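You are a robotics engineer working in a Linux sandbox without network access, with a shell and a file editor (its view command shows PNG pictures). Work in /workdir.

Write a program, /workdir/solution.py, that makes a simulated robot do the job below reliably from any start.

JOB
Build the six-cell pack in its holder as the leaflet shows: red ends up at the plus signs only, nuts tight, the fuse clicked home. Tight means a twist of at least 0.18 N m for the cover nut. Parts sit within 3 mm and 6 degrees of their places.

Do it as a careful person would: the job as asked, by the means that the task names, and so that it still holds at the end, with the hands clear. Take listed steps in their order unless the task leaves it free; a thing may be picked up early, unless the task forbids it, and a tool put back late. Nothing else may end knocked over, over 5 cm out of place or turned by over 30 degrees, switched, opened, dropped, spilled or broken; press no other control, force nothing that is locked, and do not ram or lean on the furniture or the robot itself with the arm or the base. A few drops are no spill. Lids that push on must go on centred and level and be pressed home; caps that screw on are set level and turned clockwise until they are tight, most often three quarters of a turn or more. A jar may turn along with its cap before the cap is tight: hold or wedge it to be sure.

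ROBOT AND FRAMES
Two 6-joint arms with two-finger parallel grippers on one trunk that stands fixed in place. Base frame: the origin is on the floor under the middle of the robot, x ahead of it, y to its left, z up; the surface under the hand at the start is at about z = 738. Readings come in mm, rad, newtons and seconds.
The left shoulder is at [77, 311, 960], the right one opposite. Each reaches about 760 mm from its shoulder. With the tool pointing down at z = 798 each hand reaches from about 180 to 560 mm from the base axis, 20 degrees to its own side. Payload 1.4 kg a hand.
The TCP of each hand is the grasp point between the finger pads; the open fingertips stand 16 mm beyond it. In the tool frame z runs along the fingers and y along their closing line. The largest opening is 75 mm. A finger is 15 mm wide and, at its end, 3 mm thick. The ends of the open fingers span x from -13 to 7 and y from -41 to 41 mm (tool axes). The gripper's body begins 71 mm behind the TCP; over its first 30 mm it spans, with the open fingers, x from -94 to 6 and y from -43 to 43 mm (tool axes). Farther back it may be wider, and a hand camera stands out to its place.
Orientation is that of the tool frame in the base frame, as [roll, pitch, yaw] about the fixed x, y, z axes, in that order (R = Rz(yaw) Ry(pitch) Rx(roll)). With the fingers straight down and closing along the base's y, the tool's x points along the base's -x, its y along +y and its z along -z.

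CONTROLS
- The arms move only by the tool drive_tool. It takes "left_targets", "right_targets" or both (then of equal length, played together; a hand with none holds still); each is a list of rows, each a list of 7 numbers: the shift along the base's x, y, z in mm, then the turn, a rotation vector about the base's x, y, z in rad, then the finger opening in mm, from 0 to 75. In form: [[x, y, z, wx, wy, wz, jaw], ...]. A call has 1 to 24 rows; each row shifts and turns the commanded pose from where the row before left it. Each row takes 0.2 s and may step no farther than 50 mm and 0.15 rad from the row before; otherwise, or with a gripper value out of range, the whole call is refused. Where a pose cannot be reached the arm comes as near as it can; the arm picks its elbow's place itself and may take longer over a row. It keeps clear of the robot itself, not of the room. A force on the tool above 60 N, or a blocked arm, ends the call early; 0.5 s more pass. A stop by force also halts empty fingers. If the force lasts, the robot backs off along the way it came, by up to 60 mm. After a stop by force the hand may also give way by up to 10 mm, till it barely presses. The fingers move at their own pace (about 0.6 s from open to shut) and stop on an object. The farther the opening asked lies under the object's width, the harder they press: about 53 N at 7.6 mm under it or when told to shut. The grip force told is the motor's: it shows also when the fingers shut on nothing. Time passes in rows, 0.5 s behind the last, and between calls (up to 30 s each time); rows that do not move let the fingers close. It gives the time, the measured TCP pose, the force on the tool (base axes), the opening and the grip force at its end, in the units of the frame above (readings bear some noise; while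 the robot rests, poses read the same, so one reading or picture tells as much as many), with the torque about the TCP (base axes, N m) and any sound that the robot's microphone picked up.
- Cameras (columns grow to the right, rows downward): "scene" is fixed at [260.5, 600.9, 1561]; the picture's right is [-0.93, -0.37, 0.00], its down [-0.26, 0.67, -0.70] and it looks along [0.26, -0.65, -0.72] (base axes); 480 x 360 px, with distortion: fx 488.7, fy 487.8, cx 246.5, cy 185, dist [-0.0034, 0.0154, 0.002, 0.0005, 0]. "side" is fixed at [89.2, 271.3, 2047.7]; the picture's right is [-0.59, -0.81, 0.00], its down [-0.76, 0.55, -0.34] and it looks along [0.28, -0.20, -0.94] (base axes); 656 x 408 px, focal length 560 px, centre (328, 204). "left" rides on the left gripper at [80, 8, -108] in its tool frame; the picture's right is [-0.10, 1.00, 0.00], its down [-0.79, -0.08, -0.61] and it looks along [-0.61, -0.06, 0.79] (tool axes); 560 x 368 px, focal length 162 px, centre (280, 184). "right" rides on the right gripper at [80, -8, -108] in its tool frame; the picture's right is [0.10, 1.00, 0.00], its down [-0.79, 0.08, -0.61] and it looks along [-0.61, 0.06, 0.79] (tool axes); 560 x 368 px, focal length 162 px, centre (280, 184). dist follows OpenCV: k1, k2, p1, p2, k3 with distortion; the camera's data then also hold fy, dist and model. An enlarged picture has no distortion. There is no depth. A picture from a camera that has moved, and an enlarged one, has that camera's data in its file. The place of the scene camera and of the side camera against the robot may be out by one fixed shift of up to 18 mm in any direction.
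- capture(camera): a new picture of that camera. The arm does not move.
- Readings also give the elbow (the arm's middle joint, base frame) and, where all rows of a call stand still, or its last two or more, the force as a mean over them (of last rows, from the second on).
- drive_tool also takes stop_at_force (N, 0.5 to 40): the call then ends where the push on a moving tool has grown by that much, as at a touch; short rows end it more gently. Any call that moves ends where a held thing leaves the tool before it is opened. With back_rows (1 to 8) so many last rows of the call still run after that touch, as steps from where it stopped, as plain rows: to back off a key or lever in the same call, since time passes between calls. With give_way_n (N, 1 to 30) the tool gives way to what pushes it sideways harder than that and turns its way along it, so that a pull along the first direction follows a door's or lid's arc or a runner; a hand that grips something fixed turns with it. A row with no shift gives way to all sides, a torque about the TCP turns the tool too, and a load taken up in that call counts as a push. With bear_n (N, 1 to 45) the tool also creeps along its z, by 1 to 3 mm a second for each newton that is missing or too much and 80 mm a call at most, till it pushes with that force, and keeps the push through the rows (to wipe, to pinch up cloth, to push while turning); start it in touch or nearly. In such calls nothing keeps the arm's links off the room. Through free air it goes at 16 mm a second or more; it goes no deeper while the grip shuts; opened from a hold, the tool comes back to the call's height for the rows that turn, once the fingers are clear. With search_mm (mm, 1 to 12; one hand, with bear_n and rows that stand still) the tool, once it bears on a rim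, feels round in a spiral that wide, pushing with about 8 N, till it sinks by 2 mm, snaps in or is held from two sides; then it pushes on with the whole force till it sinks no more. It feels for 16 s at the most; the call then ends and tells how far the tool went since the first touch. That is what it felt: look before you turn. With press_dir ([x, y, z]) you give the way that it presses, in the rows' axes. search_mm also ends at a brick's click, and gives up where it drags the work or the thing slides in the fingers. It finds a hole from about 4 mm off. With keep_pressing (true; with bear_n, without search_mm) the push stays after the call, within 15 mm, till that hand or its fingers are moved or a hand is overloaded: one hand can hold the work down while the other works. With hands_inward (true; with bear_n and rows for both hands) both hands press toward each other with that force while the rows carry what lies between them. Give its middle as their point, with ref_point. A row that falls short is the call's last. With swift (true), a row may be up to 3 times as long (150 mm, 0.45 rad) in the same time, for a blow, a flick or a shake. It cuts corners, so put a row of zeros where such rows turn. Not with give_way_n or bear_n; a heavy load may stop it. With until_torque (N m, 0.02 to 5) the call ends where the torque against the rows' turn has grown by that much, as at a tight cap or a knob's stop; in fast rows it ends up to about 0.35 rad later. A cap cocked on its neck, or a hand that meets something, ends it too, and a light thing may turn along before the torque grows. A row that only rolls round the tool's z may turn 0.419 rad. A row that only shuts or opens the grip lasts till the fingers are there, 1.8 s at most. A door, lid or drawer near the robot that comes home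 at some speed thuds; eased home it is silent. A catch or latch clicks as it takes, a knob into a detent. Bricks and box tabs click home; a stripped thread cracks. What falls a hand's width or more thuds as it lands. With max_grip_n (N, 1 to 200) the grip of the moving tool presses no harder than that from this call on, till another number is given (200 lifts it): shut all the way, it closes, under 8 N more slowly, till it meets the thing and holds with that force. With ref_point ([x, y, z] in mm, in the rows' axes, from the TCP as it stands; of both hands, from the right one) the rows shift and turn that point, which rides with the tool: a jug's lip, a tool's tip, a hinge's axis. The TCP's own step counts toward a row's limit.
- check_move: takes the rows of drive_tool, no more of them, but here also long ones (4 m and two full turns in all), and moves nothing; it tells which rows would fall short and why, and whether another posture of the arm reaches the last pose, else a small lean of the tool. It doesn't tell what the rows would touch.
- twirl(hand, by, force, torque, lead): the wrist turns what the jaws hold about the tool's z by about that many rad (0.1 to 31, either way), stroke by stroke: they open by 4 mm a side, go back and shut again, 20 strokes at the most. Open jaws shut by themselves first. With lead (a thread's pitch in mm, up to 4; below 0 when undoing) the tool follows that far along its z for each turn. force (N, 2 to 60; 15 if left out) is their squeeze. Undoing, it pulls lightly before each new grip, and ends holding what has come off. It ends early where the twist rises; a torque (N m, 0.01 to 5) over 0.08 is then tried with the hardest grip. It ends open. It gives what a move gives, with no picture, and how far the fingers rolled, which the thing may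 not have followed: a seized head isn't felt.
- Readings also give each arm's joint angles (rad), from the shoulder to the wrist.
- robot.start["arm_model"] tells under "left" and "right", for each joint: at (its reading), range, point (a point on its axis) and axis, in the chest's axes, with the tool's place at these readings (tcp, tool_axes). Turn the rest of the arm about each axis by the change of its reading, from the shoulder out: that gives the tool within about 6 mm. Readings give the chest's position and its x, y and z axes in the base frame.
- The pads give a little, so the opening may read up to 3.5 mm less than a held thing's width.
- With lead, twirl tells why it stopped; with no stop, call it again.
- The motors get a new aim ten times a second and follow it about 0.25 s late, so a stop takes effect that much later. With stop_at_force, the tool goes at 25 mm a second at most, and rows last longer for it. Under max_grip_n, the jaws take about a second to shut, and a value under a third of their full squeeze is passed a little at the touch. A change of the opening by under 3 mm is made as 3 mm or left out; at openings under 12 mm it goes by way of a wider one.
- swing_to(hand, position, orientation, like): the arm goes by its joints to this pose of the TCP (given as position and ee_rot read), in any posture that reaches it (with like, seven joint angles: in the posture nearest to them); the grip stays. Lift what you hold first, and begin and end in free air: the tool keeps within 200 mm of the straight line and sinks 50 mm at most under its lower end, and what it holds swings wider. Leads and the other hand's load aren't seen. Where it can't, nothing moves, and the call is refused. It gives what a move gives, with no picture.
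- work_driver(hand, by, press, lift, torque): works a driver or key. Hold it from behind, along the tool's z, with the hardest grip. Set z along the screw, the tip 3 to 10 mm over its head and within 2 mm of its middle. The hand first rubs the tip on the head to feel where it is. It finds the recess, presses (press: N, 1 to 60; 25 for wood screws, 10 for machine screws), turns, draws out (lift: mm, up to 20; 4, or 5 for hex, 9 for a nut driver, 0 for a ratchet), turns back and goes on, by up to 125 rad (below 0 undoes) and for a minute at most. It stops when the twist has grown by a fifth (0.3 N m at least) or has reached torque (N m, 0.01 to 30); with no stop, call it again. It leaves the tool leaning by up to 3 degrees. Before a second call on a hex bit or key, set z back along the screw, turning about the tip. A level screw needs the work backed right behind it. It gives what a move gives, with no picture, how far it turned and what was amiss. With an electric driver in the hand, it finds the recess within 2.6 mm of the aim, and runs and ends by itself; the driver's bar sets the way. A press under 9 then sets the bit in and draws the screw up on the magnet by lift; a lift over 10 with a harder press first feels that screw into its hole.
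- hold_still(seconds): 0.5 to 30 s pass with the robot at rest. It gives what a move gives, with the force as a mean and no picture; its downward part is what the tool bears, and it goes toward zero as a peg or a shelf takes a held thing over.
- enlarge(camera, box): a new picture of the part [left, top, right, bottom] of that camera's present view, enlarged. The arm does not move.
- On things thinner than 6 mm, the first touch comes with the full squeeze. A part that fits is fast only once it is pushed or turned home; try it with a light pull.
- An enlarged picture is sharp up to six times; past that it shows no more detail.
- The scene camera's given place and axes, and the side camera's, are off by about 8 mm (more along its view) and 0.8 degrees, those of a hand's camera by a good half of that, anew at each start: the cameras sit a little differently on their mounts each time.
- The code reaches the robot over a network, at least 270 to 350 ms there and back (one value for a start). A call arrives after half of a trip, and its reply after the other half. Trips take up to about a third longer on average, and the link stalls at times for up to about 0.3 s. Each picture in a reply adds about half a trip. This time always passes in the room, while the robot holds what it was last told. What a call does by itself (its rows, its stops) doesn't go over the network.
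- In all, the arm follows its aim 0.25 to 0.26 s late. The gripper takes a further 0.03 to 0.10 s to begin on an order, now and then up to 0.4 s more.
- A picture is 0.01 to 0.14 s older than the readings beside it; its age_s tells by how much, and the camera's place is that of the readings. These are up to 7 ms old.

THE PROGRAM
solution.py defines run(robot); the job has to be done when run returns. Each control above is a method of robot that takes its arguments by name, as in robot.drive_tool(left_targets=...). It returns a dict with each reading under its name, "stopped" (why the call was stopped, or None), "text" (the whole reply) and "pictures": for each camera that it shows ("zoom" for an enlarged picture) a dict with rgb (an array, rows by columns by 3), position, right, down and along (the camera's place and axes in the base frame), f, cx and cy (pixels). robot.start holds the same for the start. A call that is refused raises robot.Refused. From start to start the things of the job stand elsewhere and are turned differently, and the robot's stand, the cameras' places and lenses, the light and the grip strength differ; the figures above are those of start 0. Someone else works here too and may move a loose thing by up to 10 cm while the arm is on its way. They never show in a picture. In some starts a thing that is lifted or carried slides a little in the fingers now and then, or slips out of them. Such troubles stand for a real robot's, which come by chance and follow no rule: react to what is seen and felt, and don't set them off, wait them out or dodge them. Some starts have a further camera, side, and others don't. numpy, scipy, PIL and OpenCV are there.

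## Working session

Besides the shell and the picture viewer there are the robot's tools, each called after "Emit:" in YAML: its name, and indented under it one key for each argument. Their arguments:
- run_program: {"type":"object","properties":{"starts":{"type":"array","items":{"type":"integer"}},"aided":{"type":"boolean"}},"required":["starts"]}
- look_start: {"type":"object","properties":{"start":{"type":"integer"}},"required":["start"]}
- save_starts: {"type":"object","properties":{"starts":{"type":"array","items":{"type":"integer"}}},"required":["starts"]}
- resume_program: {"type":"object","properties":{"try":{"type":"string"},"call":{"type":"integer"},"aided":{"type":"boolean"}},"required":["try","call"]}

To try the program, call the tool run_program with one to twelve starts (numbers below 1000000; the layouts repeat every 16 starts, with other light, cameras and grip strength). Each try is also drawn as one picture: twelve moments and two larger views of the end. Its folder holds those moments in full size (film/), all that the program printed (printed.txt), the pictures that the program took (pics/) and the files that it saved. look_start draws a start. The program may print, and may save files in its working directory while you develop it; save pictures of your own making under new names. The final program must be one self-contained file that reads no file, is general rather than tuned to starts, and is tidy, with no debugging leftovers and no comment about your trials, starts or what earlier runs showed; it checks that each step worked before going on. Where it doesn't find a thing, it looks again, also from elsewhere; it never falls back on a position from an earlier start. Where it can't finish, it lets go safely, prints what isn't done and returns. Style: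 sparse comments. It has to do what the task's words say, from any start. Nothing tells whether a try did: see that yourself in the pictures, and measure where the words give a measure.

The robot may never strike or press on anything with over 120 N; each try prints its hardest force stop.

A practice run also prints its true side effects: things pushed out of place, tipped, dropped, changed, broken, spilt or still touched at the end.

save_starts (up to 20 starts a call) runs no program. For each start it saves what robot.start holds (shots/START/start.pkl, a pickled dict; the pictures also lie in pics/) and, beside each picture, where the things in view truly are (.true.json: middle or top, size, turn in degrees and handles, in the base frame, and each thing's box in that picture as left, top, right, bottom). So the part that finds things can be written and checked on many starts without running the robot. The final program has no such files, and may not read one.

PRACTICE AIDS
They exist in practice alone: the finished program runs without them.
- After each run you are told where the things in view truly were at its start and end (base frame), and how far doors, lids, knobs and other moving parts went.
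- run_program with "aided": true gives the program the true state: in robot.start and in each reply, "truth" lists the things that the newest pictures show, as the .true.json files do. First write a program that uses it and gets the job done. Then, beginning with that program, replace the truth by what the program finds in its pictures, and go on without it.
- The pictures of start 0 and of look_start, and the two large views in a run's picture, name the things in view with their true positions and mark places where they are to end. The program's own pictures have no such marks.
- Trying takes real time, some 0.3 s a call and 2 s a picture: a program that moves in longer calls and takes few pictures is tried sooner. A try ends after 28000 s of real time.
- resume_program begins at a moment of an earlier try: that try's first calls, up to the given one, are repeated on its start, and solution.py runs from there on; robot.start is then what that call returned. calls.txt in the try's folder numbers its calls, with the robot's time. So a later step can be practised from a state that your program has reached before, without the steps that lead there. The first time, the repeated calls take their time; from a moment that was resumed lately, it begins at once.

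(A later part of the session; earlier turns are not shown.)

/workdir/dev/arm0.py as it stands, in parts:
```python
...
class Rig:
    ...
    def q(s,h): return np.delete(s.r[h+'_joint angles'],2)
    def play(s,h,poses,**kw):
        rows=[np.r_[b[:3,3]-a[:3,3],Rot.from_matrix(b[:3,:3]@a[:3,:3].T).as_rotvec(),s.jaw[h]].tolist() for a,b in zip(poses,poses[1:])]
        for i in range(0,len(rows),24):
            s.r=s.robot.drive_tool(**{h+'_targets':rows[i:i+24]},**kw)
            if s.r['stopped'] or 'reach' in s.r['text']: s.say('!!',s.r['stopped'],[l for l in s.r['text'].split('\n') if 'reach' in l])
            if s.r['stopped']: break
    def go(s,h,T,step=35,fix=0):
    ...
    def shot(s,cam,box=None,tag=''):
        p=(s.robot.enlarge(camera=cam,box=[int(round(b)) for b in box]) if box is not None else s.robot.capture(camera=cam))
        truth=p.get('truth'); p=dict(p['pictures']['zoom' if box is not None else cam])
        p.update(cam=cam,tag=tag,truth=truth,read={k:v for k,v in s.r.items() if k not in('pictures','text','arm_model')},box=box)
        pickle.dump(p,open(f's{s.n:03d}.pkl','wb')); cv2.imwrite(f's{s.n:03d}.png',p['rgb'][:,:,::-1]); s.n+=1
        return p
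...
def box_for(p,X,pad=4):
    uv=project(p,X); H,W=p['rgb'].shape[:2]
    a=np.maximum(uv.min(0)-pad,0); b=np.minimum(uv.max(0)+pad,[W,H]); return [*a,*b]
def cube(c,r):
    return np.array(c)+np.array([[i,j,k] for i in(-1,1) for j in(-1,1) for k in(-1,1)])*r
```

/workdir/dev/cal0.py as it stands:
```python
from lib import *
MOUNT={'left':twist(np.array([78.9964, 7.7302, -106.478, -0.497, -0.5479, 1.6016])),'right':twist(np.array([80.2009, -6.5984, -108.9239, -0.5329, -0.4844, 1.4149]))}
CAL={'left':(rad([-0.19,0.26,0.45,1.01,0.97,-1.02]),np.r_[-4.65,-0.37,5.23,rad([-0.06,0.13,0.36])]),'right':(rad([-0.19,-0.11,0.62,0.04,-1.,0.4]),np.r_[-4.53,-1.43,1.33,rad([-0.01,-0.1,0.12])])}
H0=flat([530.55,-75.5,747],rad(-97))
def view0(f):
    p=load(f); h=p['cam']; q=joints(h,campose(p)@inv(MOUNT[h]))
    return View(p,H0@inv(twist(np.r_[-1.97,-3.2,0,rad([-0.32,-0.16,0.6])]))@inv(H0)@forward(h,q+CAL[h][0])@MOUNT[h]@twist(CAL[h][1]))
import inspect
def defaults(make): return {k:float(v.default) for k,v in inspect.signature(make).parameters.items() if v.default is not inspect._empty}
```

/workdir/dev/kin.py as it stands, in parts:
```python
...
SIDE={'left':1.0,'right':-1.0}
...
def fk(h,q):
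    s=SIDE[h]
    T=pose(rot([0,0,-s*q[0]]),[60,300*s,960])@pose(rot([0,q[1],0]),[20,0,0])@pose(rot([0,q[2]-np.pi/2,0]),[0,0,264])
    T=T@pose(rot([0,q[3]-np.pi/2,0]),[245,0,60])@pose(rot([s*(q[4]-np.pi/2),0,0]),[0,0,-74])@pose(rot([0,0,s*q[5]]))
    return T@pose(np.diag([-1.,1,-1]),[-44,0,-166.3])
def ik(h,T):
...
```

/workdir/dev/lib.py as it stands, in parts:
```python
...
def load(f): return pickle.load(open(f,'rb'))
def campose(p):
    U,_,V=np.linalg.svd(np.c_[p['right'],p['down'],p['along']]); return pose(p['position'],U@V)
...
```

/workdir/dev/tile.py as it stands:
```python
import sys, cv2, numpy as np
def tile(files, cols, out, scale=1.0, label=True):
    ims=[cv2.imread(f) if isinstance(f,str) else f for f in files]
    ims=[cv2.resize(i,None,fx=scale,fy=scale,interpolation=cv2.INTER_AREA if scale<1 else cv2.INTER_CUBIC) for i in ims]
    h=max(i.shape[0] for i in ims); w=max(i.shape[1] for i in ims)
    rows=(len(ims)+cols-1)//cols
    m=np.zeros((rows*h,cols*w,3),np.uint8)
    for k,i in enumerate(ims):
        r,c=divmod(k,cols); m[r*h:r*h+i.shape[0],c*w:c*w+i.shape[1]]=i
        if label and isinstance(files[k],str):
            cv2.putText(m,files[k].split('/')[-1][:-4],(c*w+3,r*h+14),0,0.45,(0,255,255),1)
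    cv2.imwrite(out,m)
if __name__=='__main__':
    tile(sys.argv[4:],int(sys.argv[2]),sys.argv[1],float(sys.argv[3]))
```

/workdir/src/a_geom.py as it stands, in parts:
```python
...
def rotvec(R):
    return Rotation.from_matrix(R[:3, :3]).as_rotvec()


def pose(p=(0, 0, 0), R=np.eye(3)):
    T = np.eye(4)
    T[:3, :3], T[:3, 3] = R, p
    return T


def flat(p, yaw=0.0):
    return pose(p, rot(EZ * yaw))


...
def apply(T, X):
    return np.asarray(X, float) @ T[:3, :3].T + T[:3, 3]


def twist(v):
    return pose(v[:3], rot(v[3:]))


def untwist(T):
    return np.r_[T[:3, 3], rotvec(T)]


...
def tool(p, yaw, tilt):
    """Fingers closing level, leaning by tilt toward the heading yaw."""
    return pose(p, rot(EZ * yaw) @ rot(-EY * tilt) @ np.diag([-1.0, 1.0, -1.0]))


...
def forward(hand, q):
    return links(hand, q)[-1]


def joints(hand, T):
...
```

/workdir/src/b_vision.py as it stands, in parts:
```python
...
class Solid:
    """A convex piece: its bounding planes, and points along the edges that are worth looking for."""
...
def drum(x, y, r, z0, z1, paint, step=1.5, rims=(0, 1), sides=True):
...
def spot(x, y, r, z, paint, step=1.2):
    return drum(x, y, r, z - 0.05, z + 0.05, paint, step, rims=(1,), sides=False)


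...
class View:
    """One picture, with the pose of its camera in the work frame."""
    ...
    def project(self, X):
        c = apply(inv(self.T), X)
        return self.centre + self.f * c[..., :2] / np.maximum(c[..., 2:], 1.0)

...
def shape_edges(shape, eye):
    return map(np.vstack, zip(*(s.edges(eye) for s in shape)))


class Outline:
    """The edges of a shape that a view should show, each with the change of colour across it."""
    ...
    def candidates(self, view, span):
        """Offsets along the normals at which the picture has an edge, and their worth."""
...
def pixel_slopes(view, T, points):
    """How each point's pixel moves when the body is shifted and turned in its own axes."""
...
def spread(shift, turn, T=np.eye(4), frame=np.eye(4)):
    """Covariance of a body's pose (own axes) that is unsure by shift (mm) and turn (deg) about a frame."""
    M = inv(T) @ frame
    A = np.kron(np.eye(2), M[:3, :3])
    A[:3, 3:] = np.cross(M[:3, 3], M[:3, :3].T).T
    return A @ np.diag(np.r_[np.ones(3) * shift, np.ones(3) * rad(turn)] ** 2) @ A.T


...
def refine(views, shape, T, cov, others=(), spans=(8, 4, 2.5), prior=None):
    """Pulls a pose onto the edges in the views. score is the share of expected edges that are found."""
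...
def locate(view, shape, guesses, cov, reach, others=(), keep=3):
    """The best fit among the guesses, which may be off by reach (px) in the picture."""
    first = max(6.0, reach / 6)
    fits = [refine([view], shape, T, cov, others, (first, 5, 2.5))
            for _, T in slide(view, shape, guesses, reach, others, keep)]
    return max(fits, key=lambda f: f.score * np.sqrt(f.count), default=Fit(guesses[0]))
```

View /workdir/out/a.png

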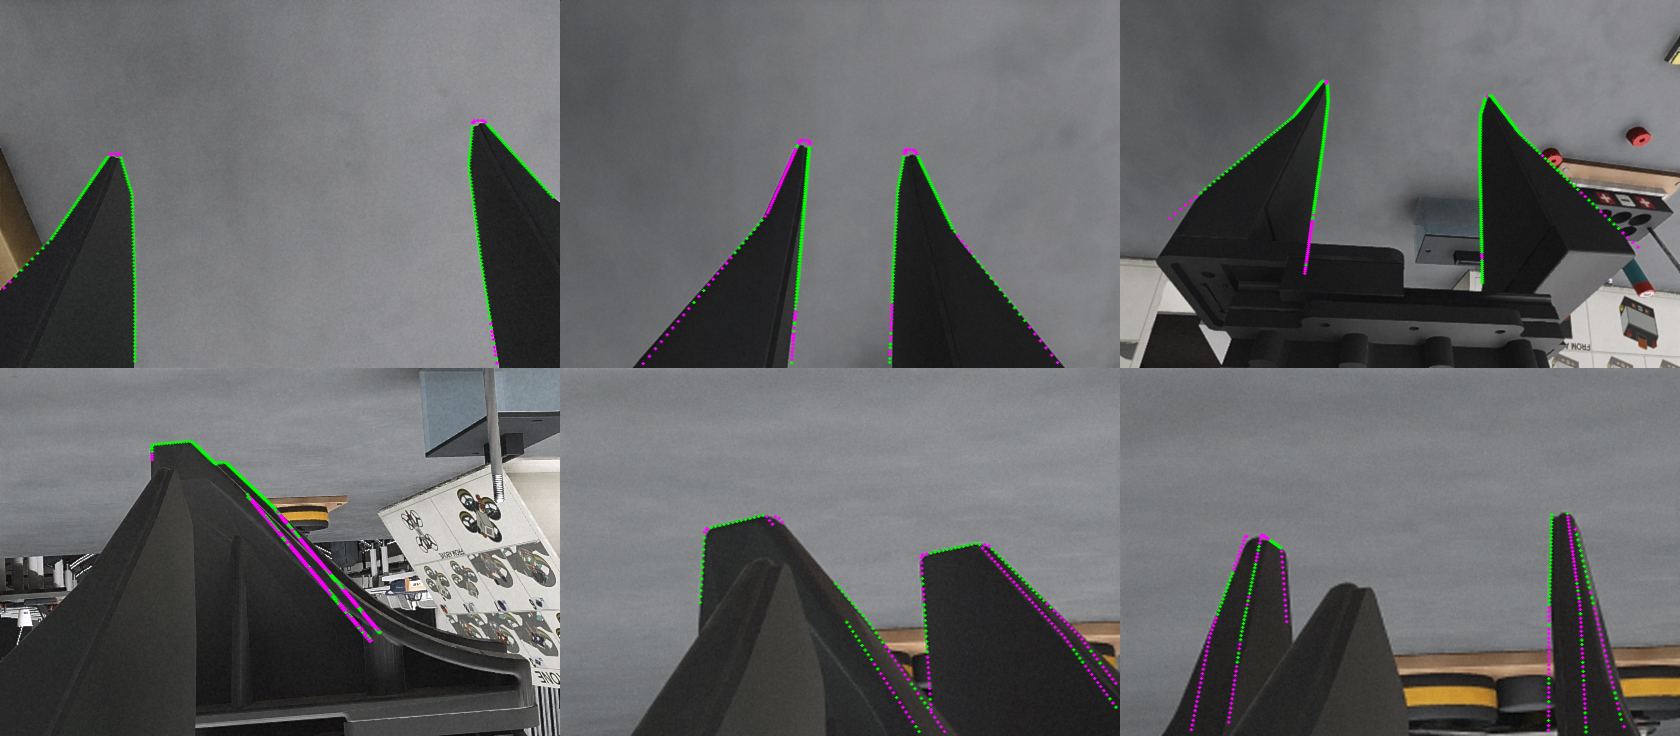

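```bash
cd /workdir; cat > dev/fitfing.py <<'E'
from cal0 import *
def fingers(w,xf=5.5,xf2=6.5,xb=-5.7,x1=-20,z1=0,x2=-53,z2=-45,t0=2.3,t1=6.5,zt=-13,t2=23,zb=-62,g0=0,g2=1,tb=4.2,tb2=5.7,ch=1.0,gx=0):
    S=[]
    for s in(-1,1):
        P=lambda x,t,z:(x,s*(w/2+g0+g2*(16-z)/61+gx*x/50+t),z)
        fx=lambda z:xf+(xf2-xf)*(16-z)/78
        a,a2,b,c,d=P(xf-ch,0,16),P(xf,0,16-ch),P(xb,0,16),P(x1,0,z1),P(x2,0,z2)
        o,o2,f1,f2=P(xf-ch,t0,16),P(xf,t0,16-ch),P(fx(zt),t1,zt),P(fx(zb),t2,zb)
        e=P(fx(z2),0,z2)
        S+=[Solid([a,a2,b,c,d,e,o,o2,f1,P(xb,t0,16),P(x1,tb,z1),P(x2,tb2,z2),P(fx(z2),t1,z2)],'finger',[(a,b),(b,c),(c,d),(o2,f1),(a,o),(o,P(xb,t0,16)),(a2,e)],0.6),
            Solid([f1,f2,P(fx(zt),0,zt),P(fx(zb),0,zb),P(-40,0,zb),P(-40,t2,zb)],'finger',[(f1,f2)],1.5)]
    return S
if __name__=='__main__':
    dims=defaults(fingers); groups=[]
    for ks in ((0,2,4,6),(8,10,12,14)):
        G=[]
        for k in ks:
            p=load(f'runs/005_start0/s{k:03d}.pkl'); h=p['cam']; G.append((View(p,MOUNT[h]@twist(CAL[h][1])),p['read'][h+'_width'],()))
        groups.append([G,locate(G[0][0],fingers(75),[np.eye(4)],spread(2,0.4),30).T])
    for ks in ((1,2),(4,5),(7,8),(10,11)):
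        G=[]
        for k in ks:
            f_=f'runs/006_start0/s{k:03d}.pkl'; p=load(f_); v=view0(f_); d=p['read']; w=d['right_width']
            T=forward('right',joints('right',pose(d['right_position'],Rotation.from_euler('xyz',d['right_ee_rot']).as_matrix()))+CAL['right'][0]); T=H0@inv(twist(np.r_[-1.97,-3.2,0,rad([-0.32,-0.16,0.6])]))@inv(H0)@T
            v.T=inv(T)@v.T; G.append((v,w,[(fingers(75),v.T@inv(MOUNT['left']@twist(CAL['left'][1])),2.5)]))
        groups.append([G,locate(G[1][0],fingers(w),[np.eye(4)],spread(2,0.4),40,G[1][2]).T])
    names=[n for n in dims if n not in('xf','z1','z2','zb')]; N=len(names); Ci=np.linalg.inv(spread(2,0.35))
    for it in range(14):
        n=N+6*len(groups); H=np.eye(n)*0.3; g=np.zeros(n); sc=[]
        for gi,(G,T) in enumerate(groups):
            ix=np.r_[:N,N+6*gi:N+6*gi+6]; H[np.ix_(ix[N:],ix[N:])]+=Ci*10; g[ix[N:]]-=10*Ci@untwist(T)
            for view,wd,others in G:
                o=Outline(view,fingers(wd,**dims),T,others); wdt=max(1,5-it/2); off,w=o.candidates(view,2*wdt+1)
                w=w/(1+(off/wdt)**2)**2; b=w.argmax(1); r=np.arange(len(b)); off=off[r,b]; w=w[r,b]*(1 if gi<2 else 0.4); sc.append(np.mean((abs(off)<1)&(w>0)))
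                J=np.einsum('nk,nkj->nj',o.normal,pixel_slopes(view,T,o.points)); eye=apply(inv(T),view.T[:3,3])
                D=np.array([((view.project(apply(T,next(shape_edges(fingers(wd,**{**dims,n:dims[n]+1e-5}),eye))[o.index]))-o.uv)*o.normal).sum(1)/1e-5 for n in names]).T
                A=np.c_[D,J]; H[np.ix_(ix,ix)]+=A.T@(A*w[:,None]); g[ix]+=A.T@(w*off)
        d=np.linalg.solve(H,g)
        for n,x in zip(names,d): dims[n]+=x
        for gi in range(len(groups)): groups[gi][1]=groups[gi][1]@twist(d[N+6*gi:][:6])
    print(np.round(sc,2),{k:round(float(x),2) for k,x in dims.items()})
    for G,T in groups: print(T[:3,3],np.degrees(rotvec(T)),[w for _,w,_ in G],[refine([v],fingers(w,**dims),T,spread(3,0.3),o).T[:3,3]-T[:3,3] for v,w,o in G])
E
python3 dev/fitfing.py
```

```text
[0.98 0.93 0.8  0.36 0.98 0.93 0.76 0.28 0.48 0.52 0.47 0.43 0.48 0.46 0.92 0.67] {'xf': 5.5, 'xf2': 10.98, 'xb': -5.12, 'x1': -20.62, 'z1': 0.0, 'x2': -52.21, 'z2': -45.0, 't0': 3.14, 't1': 6.12, 'zt': -14.79, 't2': 22.24, 'zb': -62.0, 'g0': -0.02, 'g2': 1.92, 'tb': 4.2, 'tb2': 5.7, 'ch': -0.31, 'gx': 0.36}
[-0.96 -0.82 -0.25] [0.03 0.09 0.07] [75.0, 50.0, 21.0, 0.0] [array([-0.03, -0.01, -0.03]), array([ 0.02, -0.  ,  0.07]), array([ 0.22, -0.01,  0.4 ]), array([-5.19, -0.32,  7.19])]
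[-0.66 -0.47 -2.27] [-0.41 -0.08 -0.06] [75.0, 50.0, 21.0, 0.0] [array([-0.07, -0.07, -0.04]), array([ 0.01, -0.04,  0.  ]), array([ 0.22, -0.03,  0.27]), array([-3.28,  0.01,  3.72])]
[1.5  0.58 1.2 ] [ 0.03 -0.04  0.01] [40.0, 40.0] [array([ 0.03, -0.12,  0.01]), array([-0.01,  0.06,  0.03])]
[0.94 1.02 1.98] [-0.04  0.03  0.05] [40.0, 40.0] [array([ 0.57, -0.62,  0.12]), array([ 1.31, -1.33,  0.36])]
[-0.85  1.13  2.01] [-0.09  0.01 -0.04] [40.0, 40.0] [array([ 1.34, -0.04,  0.43]), array([-0.48, -0.06, -0.03])]
[ 1.11 -0.19  1.22] [ 0.02  0.01 -0.01] [40.0, 40.0] [array([-0.45,  0.17, -0.02]), array([-0.42,  0.16, -0.  ])]
```

```bash
cd /workdir; sed -i "s/not in('xf','z1','z2','zb')/not in('xf','z1','z2','zb','xf2','ch','gx','tb','tb2')/; s/xf2=6.5/xf2=7/; s/ch=1.0/ch=0.01/" dev/fitfing.py; python3 dev/fitfing.py | head -3
cat > solution.py <<'E'
import sys; sys.path.insert(0,'/workdir/dev')
from arm0 import *
def run(robot):
    g=Rig(robot); tr={t['name']:t for t in robot.start['truth']}
    c=np.array(tr['cell case']['centre']); c[2]-=30
    park={'left':tool((250,400,950),10,0),'right':tool((250,-400,950),-10,0)}
    rng=np.random.default_rng(1); data=[]
    for h in ('left','right'):
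        for o in SIDE: g.go(o,park[o])
        T=tool(c+(-25,25*SIDE[h],100),0,38); g.go(h,T); p=g.shot(h,None,'full'); box=box_for(p,cube(c,[50,80,20]),6)
        q0=ik(h,T); q=q0.copy(); v=np.zeros(6)
        for i in range(70):
            if i%5==0: v=rng.normal(size=6)*np.array([1,1,1.5,3,3,4])*0.0016*rng.choice([0.5,1,3])-0.15*(q-q0)
            g.play(h,[fk(h,q),fk(h,q+v)]); q=q+v; r1=g.r
            g.shot(h,box,'case'); data.append((h,q.copy(),g.n-1))
    pickle.dump(data,open('data.pkl','wb'))
E
```

```text
[0.99 0.95 0.92 0.14 0.99 0.95 0.89 0.06 0.46 0.48 0.44 0.45 0.64 0.69 0.82 0.76] {'xf': 5.5, 'xf2': 7.0, 'xb': -5.49, 'x1': -20.97, 'z1': 0.0, 'x2': -52.49, 'z2': -45.0, 't0': 2.97, 't1': 6.77, 'zt': -10.81, 't2': 24.72, 'zb': -62.0, 'g0': -0.02, 'g2': 1.44, 'tb': 4.2, 'tb2': 5.7, 'ch': 0.01, 'gx': 0.0}
[-0.62 -0.87 -0.16] [-0.1   0.03 -0.02] [75.0, 50.0, 21.0, 0.0] [array([ 0.  , -0.  , -0.04]), array([-0.01, -0.  , -0.03]), array([0.02, 0.  , 0.05]), array([-3.27,  0.11,  1.38])]
[-0.32 -0.4  -2.29] [-0.17  0.    0.06] [75.0, 50.0, 21.0, 0.0] [array([-0.01, -0.03, -0.05]), array([ 0.01, -0.01, -0.05]), array([ 0.03, -0.02,  0.02]), array([-3.16,  0.42, -0.59])]
```

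Emit:
run_program:
  starts: [3]
  aided: true

```text
start 3: the program ran to its end; ended at 221 s after 288 calls; force stops 0; side effects: none; picture: runs/007_start3/film.png
truly, at the start (base frame, mm): round cell middle [415.0, 414.0, 765.0], turned -156.0 degrees; round cell middle [524.0, 263.0, 771.0], turned -180.0 degrees; round cell middle [367.0, 138.0, 765.0], turned 40.0 degrees; round cell middle [596.0, 264.0, 771.0], turned -180.0 degrees; round cell middle [632.0, 341.0, 765.0], turned -129.0 degrees; round cell middle [632.0, 264.0, 771.0], turned -180.0 degrees; contact board middle [315.0, -6.0, 734.0], turned -129.0 degrees; pack cover middle [457.0, -262.0, 763.0], turned 76.0 degrees; cover nut middle [446.0, -33.0, 736.0], turned 126.0 degrees; cover nut middle [481.0, -87.0, 736.0], turned 141.0 degrees; plug-in fuse middle [512.0, 191.0, 739.0], turned -29.0 degrees; fuse block middle [483.0, 190.0, 739.0], turned -96.0 degrees; cell block middle [542.0, 264.0, 743.0], turned 0.0 degrees; cell case middle [529.0, 59.0, 787.0], turned -92.0 degrees
truly, at the end (base frame, mm): round cell middle [415.0, 414.0, 765.0], turned -156.0 degrees; round cell middle [524.0, 263.0, 771.0], turned -180.0 degrees; round cell middle [367.0, 138.0, 765.0], turned 40.0 degrees; round cell middle [596.0, 264.0, 771.0], turned -180.0 degrees; round cell middle [632.0, 341.0, 765.0], turned -129.0 degrees; round cell middle [632.0, 264.0, 771.0], turned -180.0 degrees; contact board middle [315.0, -6.0, 734.0], turned -129.0 degrees; pack cover middle [457.0, -262.0, 763.0], turned 76.0 degrees; cover nut middle [446.0, -33.0, 736.0], turned 126.0 degrees; cover nut middle [481.0, -87.0, 736.0], turned 141.0 degrees; plug-in fuse middle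 [512.0, 191.0, 739.0], turned -29.0 degrees; cell case middle [529.0, 59.0, 787.0], turned -92.0 degrees; fuse block middle [483.0, 190.0, 739.0], turned -96.0 degrees; leaflet middle [720.0, -59.0, 863.0], turned -96.0 degrees; cell block middle [542.0, 264.0, 743.0], turned 0.0 degrees
```

```bash
cd /workdir; cat > src/c_shapes.py <<'E'


# ---------------------------------------------------------------- the things
# Holder and case: origin on the plate under the case's middle, x toward the yellow plug, signs at -y.

PLATE, DECK, PITCH, POST, POST_TOP = 8.6, 30.3, 24.5, 46.0, 95.2
CELL_R, CELL_H, CELL_SEAT = 10.5, 70.0, 5.0
BOARD_W, BOARD_H, COVER_H, SOCKET_H, NUT_H = 48.7, 6.0, 56.6, 11.6, 12.0
BOTH = (-1, 1)

HOLDER = [box((0, 0, -PLATE / 2), (159.2, 109.7, PLATE), "wood", 2.5)]
HOLDER += [drum(71 * s, 46.3 * t, 3.5, 0, 1.5, "metal", rims=(1,), sides=False) for s in BOTH for t in BOTH]
HOLDER += [box((0, 33.6 * s, 4.6), (121, 4, 9.2), "white", 2.5) for s in BOTH]
HOLDER += [box((58.5 * s, 0, 4.6), (4, 63.2, 9.2), "white", 2.5) for s in BOTH]

CASE = [box((0, 0, DECK / 2), (109.3, 59.7, DECK), "case", 2), box((59.2, 0, 22), (9, 15.6, 8.2), "yellow")]
CASE += [drum(POST * s, 0, 2.35, DECK, POST_TOP, "metal", 2, rims=(1,)) for s in BOTH]
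CASE += [spot(i * PITCH, s * PITCH / 2, 11.77, DECK, "hole", 2) for i in (-1, 0, 1) for s in BOTH]
CASE += [box((i * PITCH, -29.85, 20.1), (16.1, 0.1, 14.2), "red" if i else "white") for i in (-1, 0, 1)]
CASE += [box((s * PITCH, -29.85, 20.1), size, "white") for s in BOTH for size in ((10.5, 0.2, 2.7), (2.7, 0.2, 10.5))]
CASE += [box((0, -29.85, 20.1), (10.4, 0.2, 2.5), "hole")]

PLUS_CELL = [drum(0, 0, CELL_R, 0, 58.2, "teal"), drum(0, 0, CELL_R, 58.2, 68.3, "red", rims=()),
             drum(0, 0, 9.75, 68.3, 69.8, "red", 1, rims=(1,), sides=False), spot(0, 0, 8.05, 69.8, "white", 1),
             drum(0, 0, 4.0, 69.8, 70.4, "metal", 1, rims=(1,), sides=False)]
MINUS_CELL = [drum(0, 0, CELL_R, 0.5, 11.8, "red"), drum(0, 0, CELL_R, 11.8, 69, "teal", rims=()),
              drum(0, 0, 9.75, 69, 70, "teal", 1, rims=(1,), sides=False), spot(0, 0, 8.03, 70, "metal", 0.7)]

BOARD = [box((0, 0, BOARD_H / 2), (102, BOARD_W, BOARD_H), "white"), box((0, 0, 6.9), (77.9, 46.3, 1.8), "green")]
BOARD += [box((i * PITCH, 0, 7.8), (6.9, 31.8, 0.1), "metal") for i in (-1, 0, 1)]
BOARD += [box((12.2 * s, 11.9 * t, 7.8), (6, 6.2, 0.1), "case") for s in BOTH for t in BOTH]
BOARD += [drum(POST * s, 0, 4.7, BOARD_H, 8.1, "brass", 1, rims=(1,), sides=False) for s in BOTH]
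BOARD += [spot(POST * s, 0, 2.75, 8.1, "hole", 1) for s in BOTH]
BOARD += [box((44.8, 15.3 * s, 7.1), (10.9, 15.7, 2.2), "yellow") for s in BOTH]

COVER = [box((0, 0, 27.1), (110.3, 57.8, 54.2), "glass", 2), box((0, 0, 55.4), (110.3, 57.8, 2.4), "lid"),
         box((0, 0, COVER_H + SOCKET_H / 2), (32.8, 9.9, SOCKET_H), "lid", 1)]
COVER += [spot(POST * s, 0, 3.05, COVER_H, "metal", 0.8) for s in BOTH]

NUT = [drum(0, 0, 9, 0, 11, "red", 1, rims=(0,)), drum(0, 0, 8, 11, NUT_H, "red", 1, rims=(1,), sides=False),
       spot(0, 0, 2.85, NUT_H, "hole", 0.7)]

FUSE = [box((0, 0, 10.1), (29, 9, 20.2), "orange", 1)] + [box((7.9 * s, 0, -5.75), (7.6, 1, 11.5), "metal", 1) for s in BOTH]

CELL_BLOCK = [box((0, 0, 13), (223.5, 51.8, 26), "block", 3)] + [spot(36 * i - 90, 0, 12, 26, "brass", 2) for i in range(6)]
FUSE_BLOCK = [box((0, 0, 3.4), (56, 45.7, 6.8), "block"), box((0, 0, 12.6), (36.7, 14.3, 11.7), "block")]


def fingers(opening):
    """Both fingers in the tool frame."""
    shape = []
    for s in BOTH:
        def at(x, out, z):
            return x, s * (opening / 2 + 0.0236 * (16 - z) + out), z

        tip, heel, bend, back = at(5.5, 0, 16), at(-5.5, 0, 16), at(-21, 0, 0), at(-52.5, 0, -45)
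        outer, knee, root = at(5.5, 3, 16), at(6, 6.8, -10.8), at(7, 24.7, -62)
        shape.append(Solid([tip, heel, bend, back, outer, knee, at(-5.5, 3, 16), at(-21, 4.2, 0), at(-52.5, 5.7, -45),
                            at(6.7, 0, -45), at(6.7, 6.8, -45)], "finger",
                           [(tip, heel), (heel, bend), (bend, back), (outer, knee), (tip, outer)], 0.6))
        shape.append(Solid([knee, root, at(6, 0, -10.8), at(7, 0, -62), at(-60, 0, -62), at(-60, 24.7, -62)], "finger",
                           [(knee, root)]))
    return shape
E
cat > dev/steps.py <<'E'
from cal0 import *
R=sys.argv[1]+'/'; data=load(R+'data.pkl'); T0=flat([529.2,63.5,739],rad(-92)); shape=HOLDER+CASE
out={}
for h in SIDE:
    rows=[]; T=None
    for hh,qc,k in data:
        if hh!=h: continue
        p=load(R+f's{k:03d}.pkl'); v=View(p,campose(p)); d=p['read']
        oth=[(fingers(75),v.T@inv(MOUNT[h]),4)]
        f=locate(v,shape,[T0],spread(8,3,T0,v.T),60,oth,keep=1) if T is None else refine([v],shape,T,spread(8,3,T0,v.T),oth)
        T=f.T; qr=joints(h,pose(d[h+'_position'],Rotation.from_euler('xyz',d[h+'_ee_rot']).as_matrix())); qp=joints(h,v.T@inv(MOUNT[h])); qt=joints(h,T0@inv(T)@v.T@inv(MOUNT[h]))
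        rows.append(np.r_[qc,qr,qp,qt,f.score])
    out[h]=np.array(rows)
pickle.dump(out,open('out/steps.pkl','wb'))
E
python3 dev/steps.py runs/007_start3; cat > dev/plot.py <<'E'
import numpy as np, cv2
def plot(series, w=900, h=150, title=''):
    im=np.full((h,w,3),255,np.uint8); lo=min(np.min(s) for s in series); hi=max(np.max(s) for s in series)+1e-9
    cols=[(0,0,0),(0,0,255),(0,160,0),(255,0,0),(0,160,255),(200,0,200)]
    for s,c in zip(series,cols):
        pts=np.c_[np.linspace(5,w-5,len(s)),h-5-(np.array(s)-lo)/(hi-lo)*(h-10)]
        cv2.polylines(im,[(pts*16).astype(np.int32)],False,c,1,cv2.LINE_AA,4)
    cv2.putText(im,f'{title} {lo:.2f}..{hi:.2f}',(5,14),0,0.45,(0,0,0),1); cv2.rectangle(im,(0,0),(w-1,h-1),(180,180,180))
    return im
E
python3 - <<'E'
import sys; sys.path.insert(0,'dev')
from lib import *; from plot import plot
o=load('out/steps.pkl'); ims=[]
for j in range(6):
  for h in o:
    a=o[h]*1000; c,r,p,t=a[:,j],a[:,6+j],a[:,12+j],a[:,18+j]
    ims.append(plot([c-c.mean(),r-c.mean(),p-c.mean(),t-t.mean()+p.mean()-c.mean()],800,170,f'{h} {j} mrad'))
tile(ims,2,'out/a.png'); print([o[h][:,-1].mean() for h in o])
E
```

```text
[np.float64(0.9589692376158845), np.float64(0.9093035203901523)]
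```

View /workdir/out/a.png

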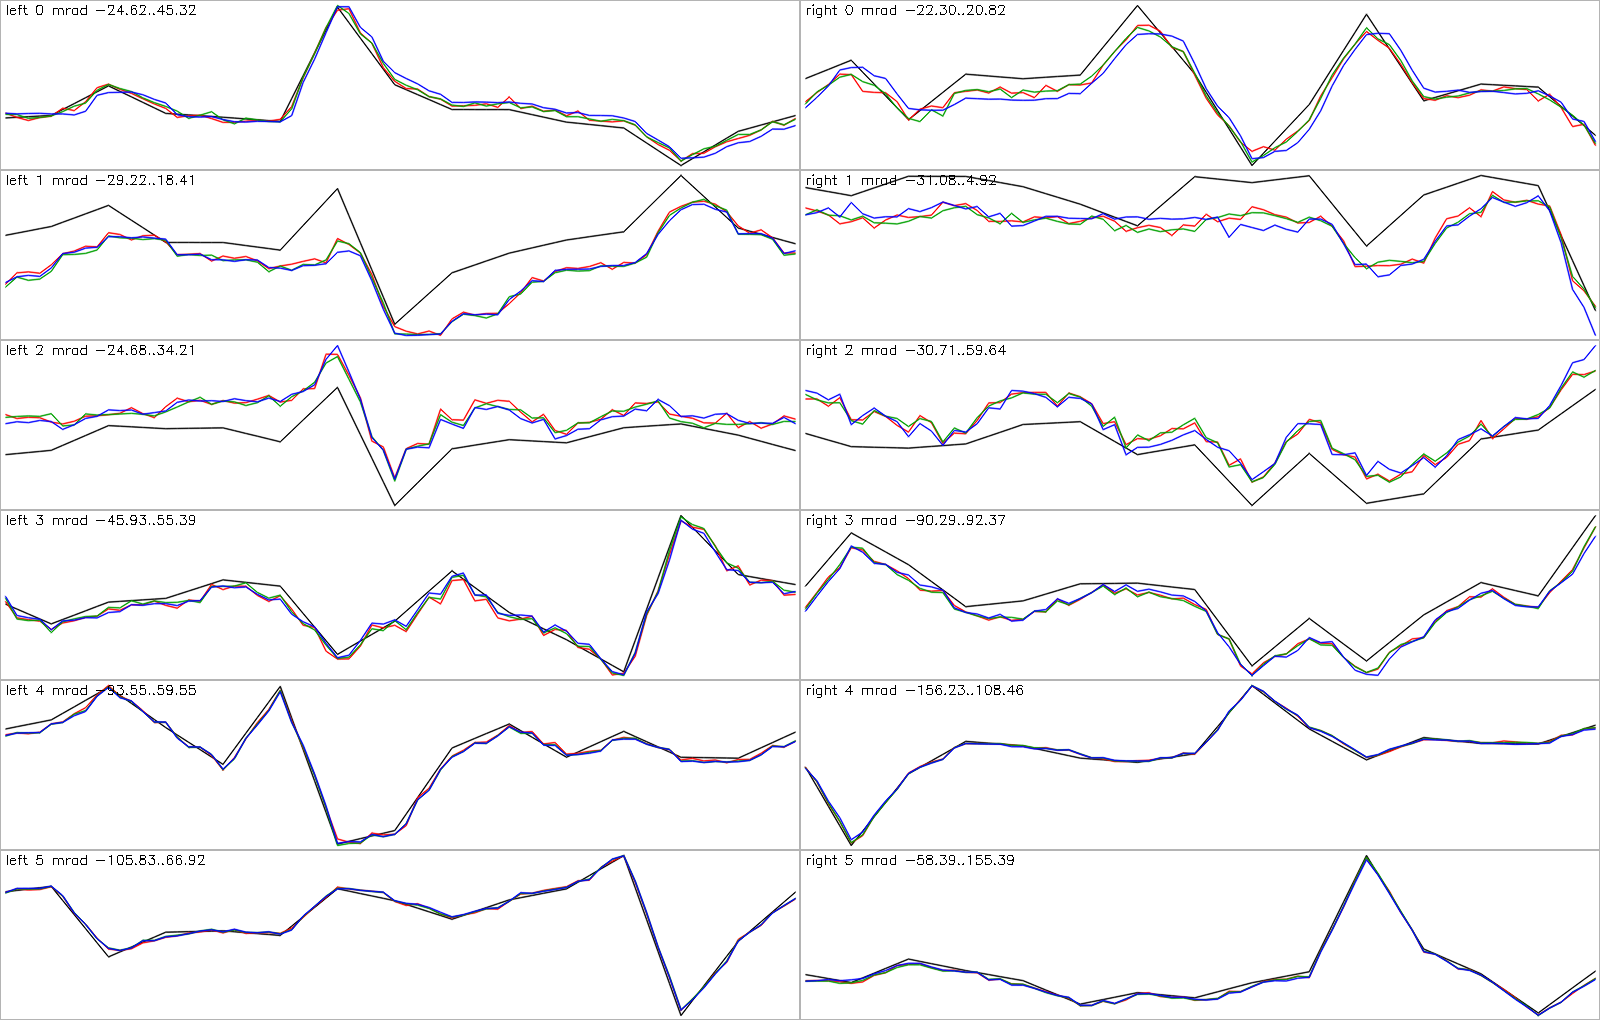

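```bash
cd /workdir
python3 - <<'E'
import sys; sys.path.insert(0,'dev')
from lib import *; from plot import plot
o=load('out/steps.pkl'); ims=[]
P={h:[np.array([forward(h,q)[:3,3] for q in o[h][:,6*k:6*k+6]]) for k in range(4)] for h in o}
for j in range(3):
  for h in o:
    c,r,p,t=[x[:,j] for x in P[h]]
    ims.append(plot([0*c,r-c,p-c,t-t.mean()+p.mean()-c],800,200,f'{h} xyz{j} minus cmd'))
    print(h,j,'read-pic',np.std(r-p).round(2),'pic-vis',np.std(p-t).round(2),'vis-cmd',np.std(t-c).round(2),'step err',np.std(np.diff(t-c)).round(2))
tile(ims,2,'out/a.png')
E
```

```text
left 0 read-pic 0.25 pic-vis 0.54 vis-cmd 1.31 step err 0.76
right 0 read-pic 0.41 pic-vis 0.71 vis-cmd 1.37 step err 0.91
left 1 read-pic 0.49 pic-vis 0.89 vis-cmd 1.67 step err 0.93
right 1 read-pic 0.46 pic-vis 0.93 vis-cmd 2.16 step err 1.05
left 2 read-pic 0.3 pic-vis 0.44 vis-cmd 2.3 step err 1.14
right 2 read-pic 0.38 pic-vis 0.66 vis-cmd 2.13 step err 1.2
```

View /workdir/out/a.png

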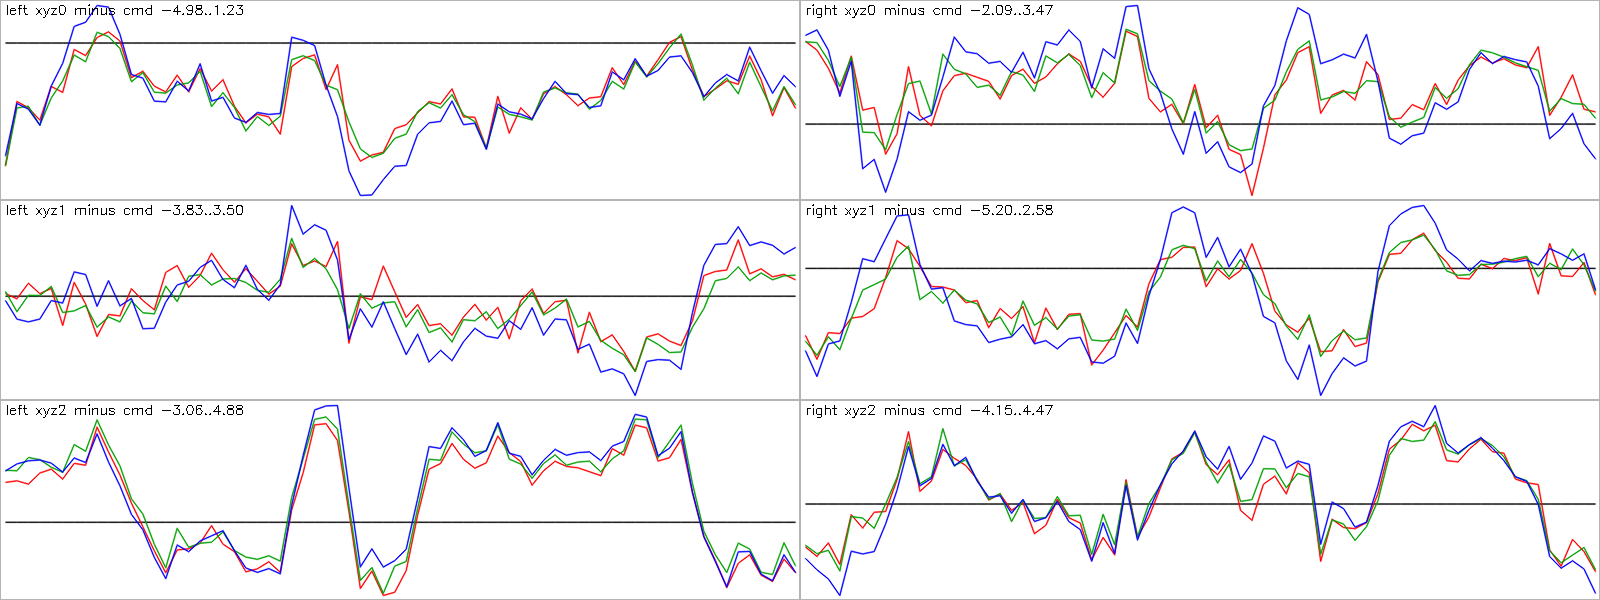

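```bash
cd /workdir; python3 - <<'E'
import sys; sys.path.insert(0,'dev')
from lib import *
o=load('out/steps.pkl')
def play(x,d):
    y=np.zeros_like(x); y[0]=x[0]
    for i in range(1,len(x)): y[i]=np.clip(y[i-1],x[i]-d,x[i]+d)
    return y
for h in o:
    a=o[h]*1000; M=np.zeros((len(a),6)); 
    for j in range(6):
        c,r,p,t=a[:,j],a[:,6+j],a[:,12+j],a[:,18+j]; s=''
        for name,x,y in (('cmd>pic',c,p),('pic>vis',p,t),('read>vis',r,t),('cmd>vis',c,t)):
            e=[(np.std((y-play(x,d))[3:]),d) for d in np.arange(0,12,0.25)]; s+=f' {name} d={min(e)[1]:.2f} res={min(e)[0]:.2f} (0: {e[0][0]:.2f})'
        M[:,j]=play(c,min(e)[1]); M[:,j]+=np.mean(t-M[:,j])
        print(h,j,s,'off',np.mean(p-c).round(1))
    E=np.array([forward(h,m/1000)[:3,3]-forward(h,q/1000)[:3,3] for m,q in zip(M,a[:,18:24])]); print('cart res',E[3:].std(0),'step',np.diff(E[3:],axis=0).std(0))
E
```

```text
left 0  cmd>pic d=1.50 res=1.51 (0: 1.99) pic>vis d=2.25 res=0.85 (0: 2.05) read>vis d=2.25 res=1.09 (0: 2.12) cmd>vis d=3.25 res=2.12 (0: 3.67) off 1.1
left 1  cmd>pic d=4.50 res=2.62 (0: 5.07) pic>vis d=0.00 res=0.85 (0: 0.85) read>vis d=0.25 res=0.88 (0: 0.90) cmd>vis d=4.50 res=2.72 (0: 5.05) off -8.3
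left 2  cmd>pic d=0.00 res=3.84 (0: 3.84) pic>vis d=0.25 res=1.69 (0: 1.74) read>vis d=0.50 res=1.61 (0: 1.68) cmd>vis d=0.00 res=3.69 (0: 3.69) off 8.8
left 3  cmd>pic d=1.25 res=3.54 (0: 3.74) pic>vis d=0.25 res=1.95 (0: 1.96) read>vis d=0.75 res=2.06 (0: 2.13) cmd>vis d=1.75 res=3.89 (0: 4.08) off -2.7
left 4  cmd>pic d=2.75 res=3.04 (0: 4.05) pic>vis d=0.25 res=0.69 (0: 0.72) read>vis d=0.50 res=1.14 (0: 1.25) cmd>vis d=3.00 res=3.23 (0: 4.33) off -3.5
left 5  cmd>pic d=2.75 res=2.45 (0: 3.32) pic>vis d=0.25 res=0.56 (0: 0.56) read>vis d=0.25 res=0.97 (0: 1.00) cmd>vis d=3.00 res=2.48 (0: 3.45) off 1.0
cart res [0.91 0.98 0.77] step [0.59 0.71 0.76]
right 0  cmd>pic d=2.50 res=1.33 (0: 2.00) pic>vis d=2.00 res=1.17 (0: 2.13) read>vis d=2.25 res=1.43 (0: 2.39) cmd>vis d=4.25 res=1.47 (0: 3.75) off -2.1
right 1  cmd>pic d=3.25 res=1.99 (0: 3.20) pic>vis d=1.25 res=2.03 (0: 2.09) read>vis d=0.00 res=2.00 (0: 2.00) cmd>vis d=3.50 res=2.52 (0: 3.55) off -6.5
right 2  cmd>pic d=0.75 res=4.94 (0: 5.02) pic>vis d=0.25 res=4.03 (0: 4.03) read>vis d=0.00 res=3.79 (0: 3.79) cmd>vis d=0.50 res=6.62 (0: 6.66) off 13.3
right 3  cmd>pic d=1.25 res=4.82 (0: 4.98) pic>vis d=1.50 res=3.45 (0: 3.68) read>vis d=1.00 res=3.37 (0: 3.48) cmd>vis d=1.75 res=5.99 (0: 6.34) off -15.0
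right 4  cmd>pic d=2.50 res=2.68 (0: 3.55) pic>vis d=0.00 res=1.61 (0: 1.61) read>vis d=0.25 res=1.93 (0: 1.94) cmd>vis d=2.50 res=3.41 (0: 4.02) off 1.3
right 5  cmd>pic d=1.25 res=2.30 (0: 2.67) pic>vis d=0.00 res=1.40 (0: 1.40) read>vis d=0.25 res=1.50 (0: 1.51) cmd>vis d=1.50 res=2.56 (0: 3.00) off -3.7
cart res [0.7  0.79 1.01] step [0.66 0.73 1.06]
```

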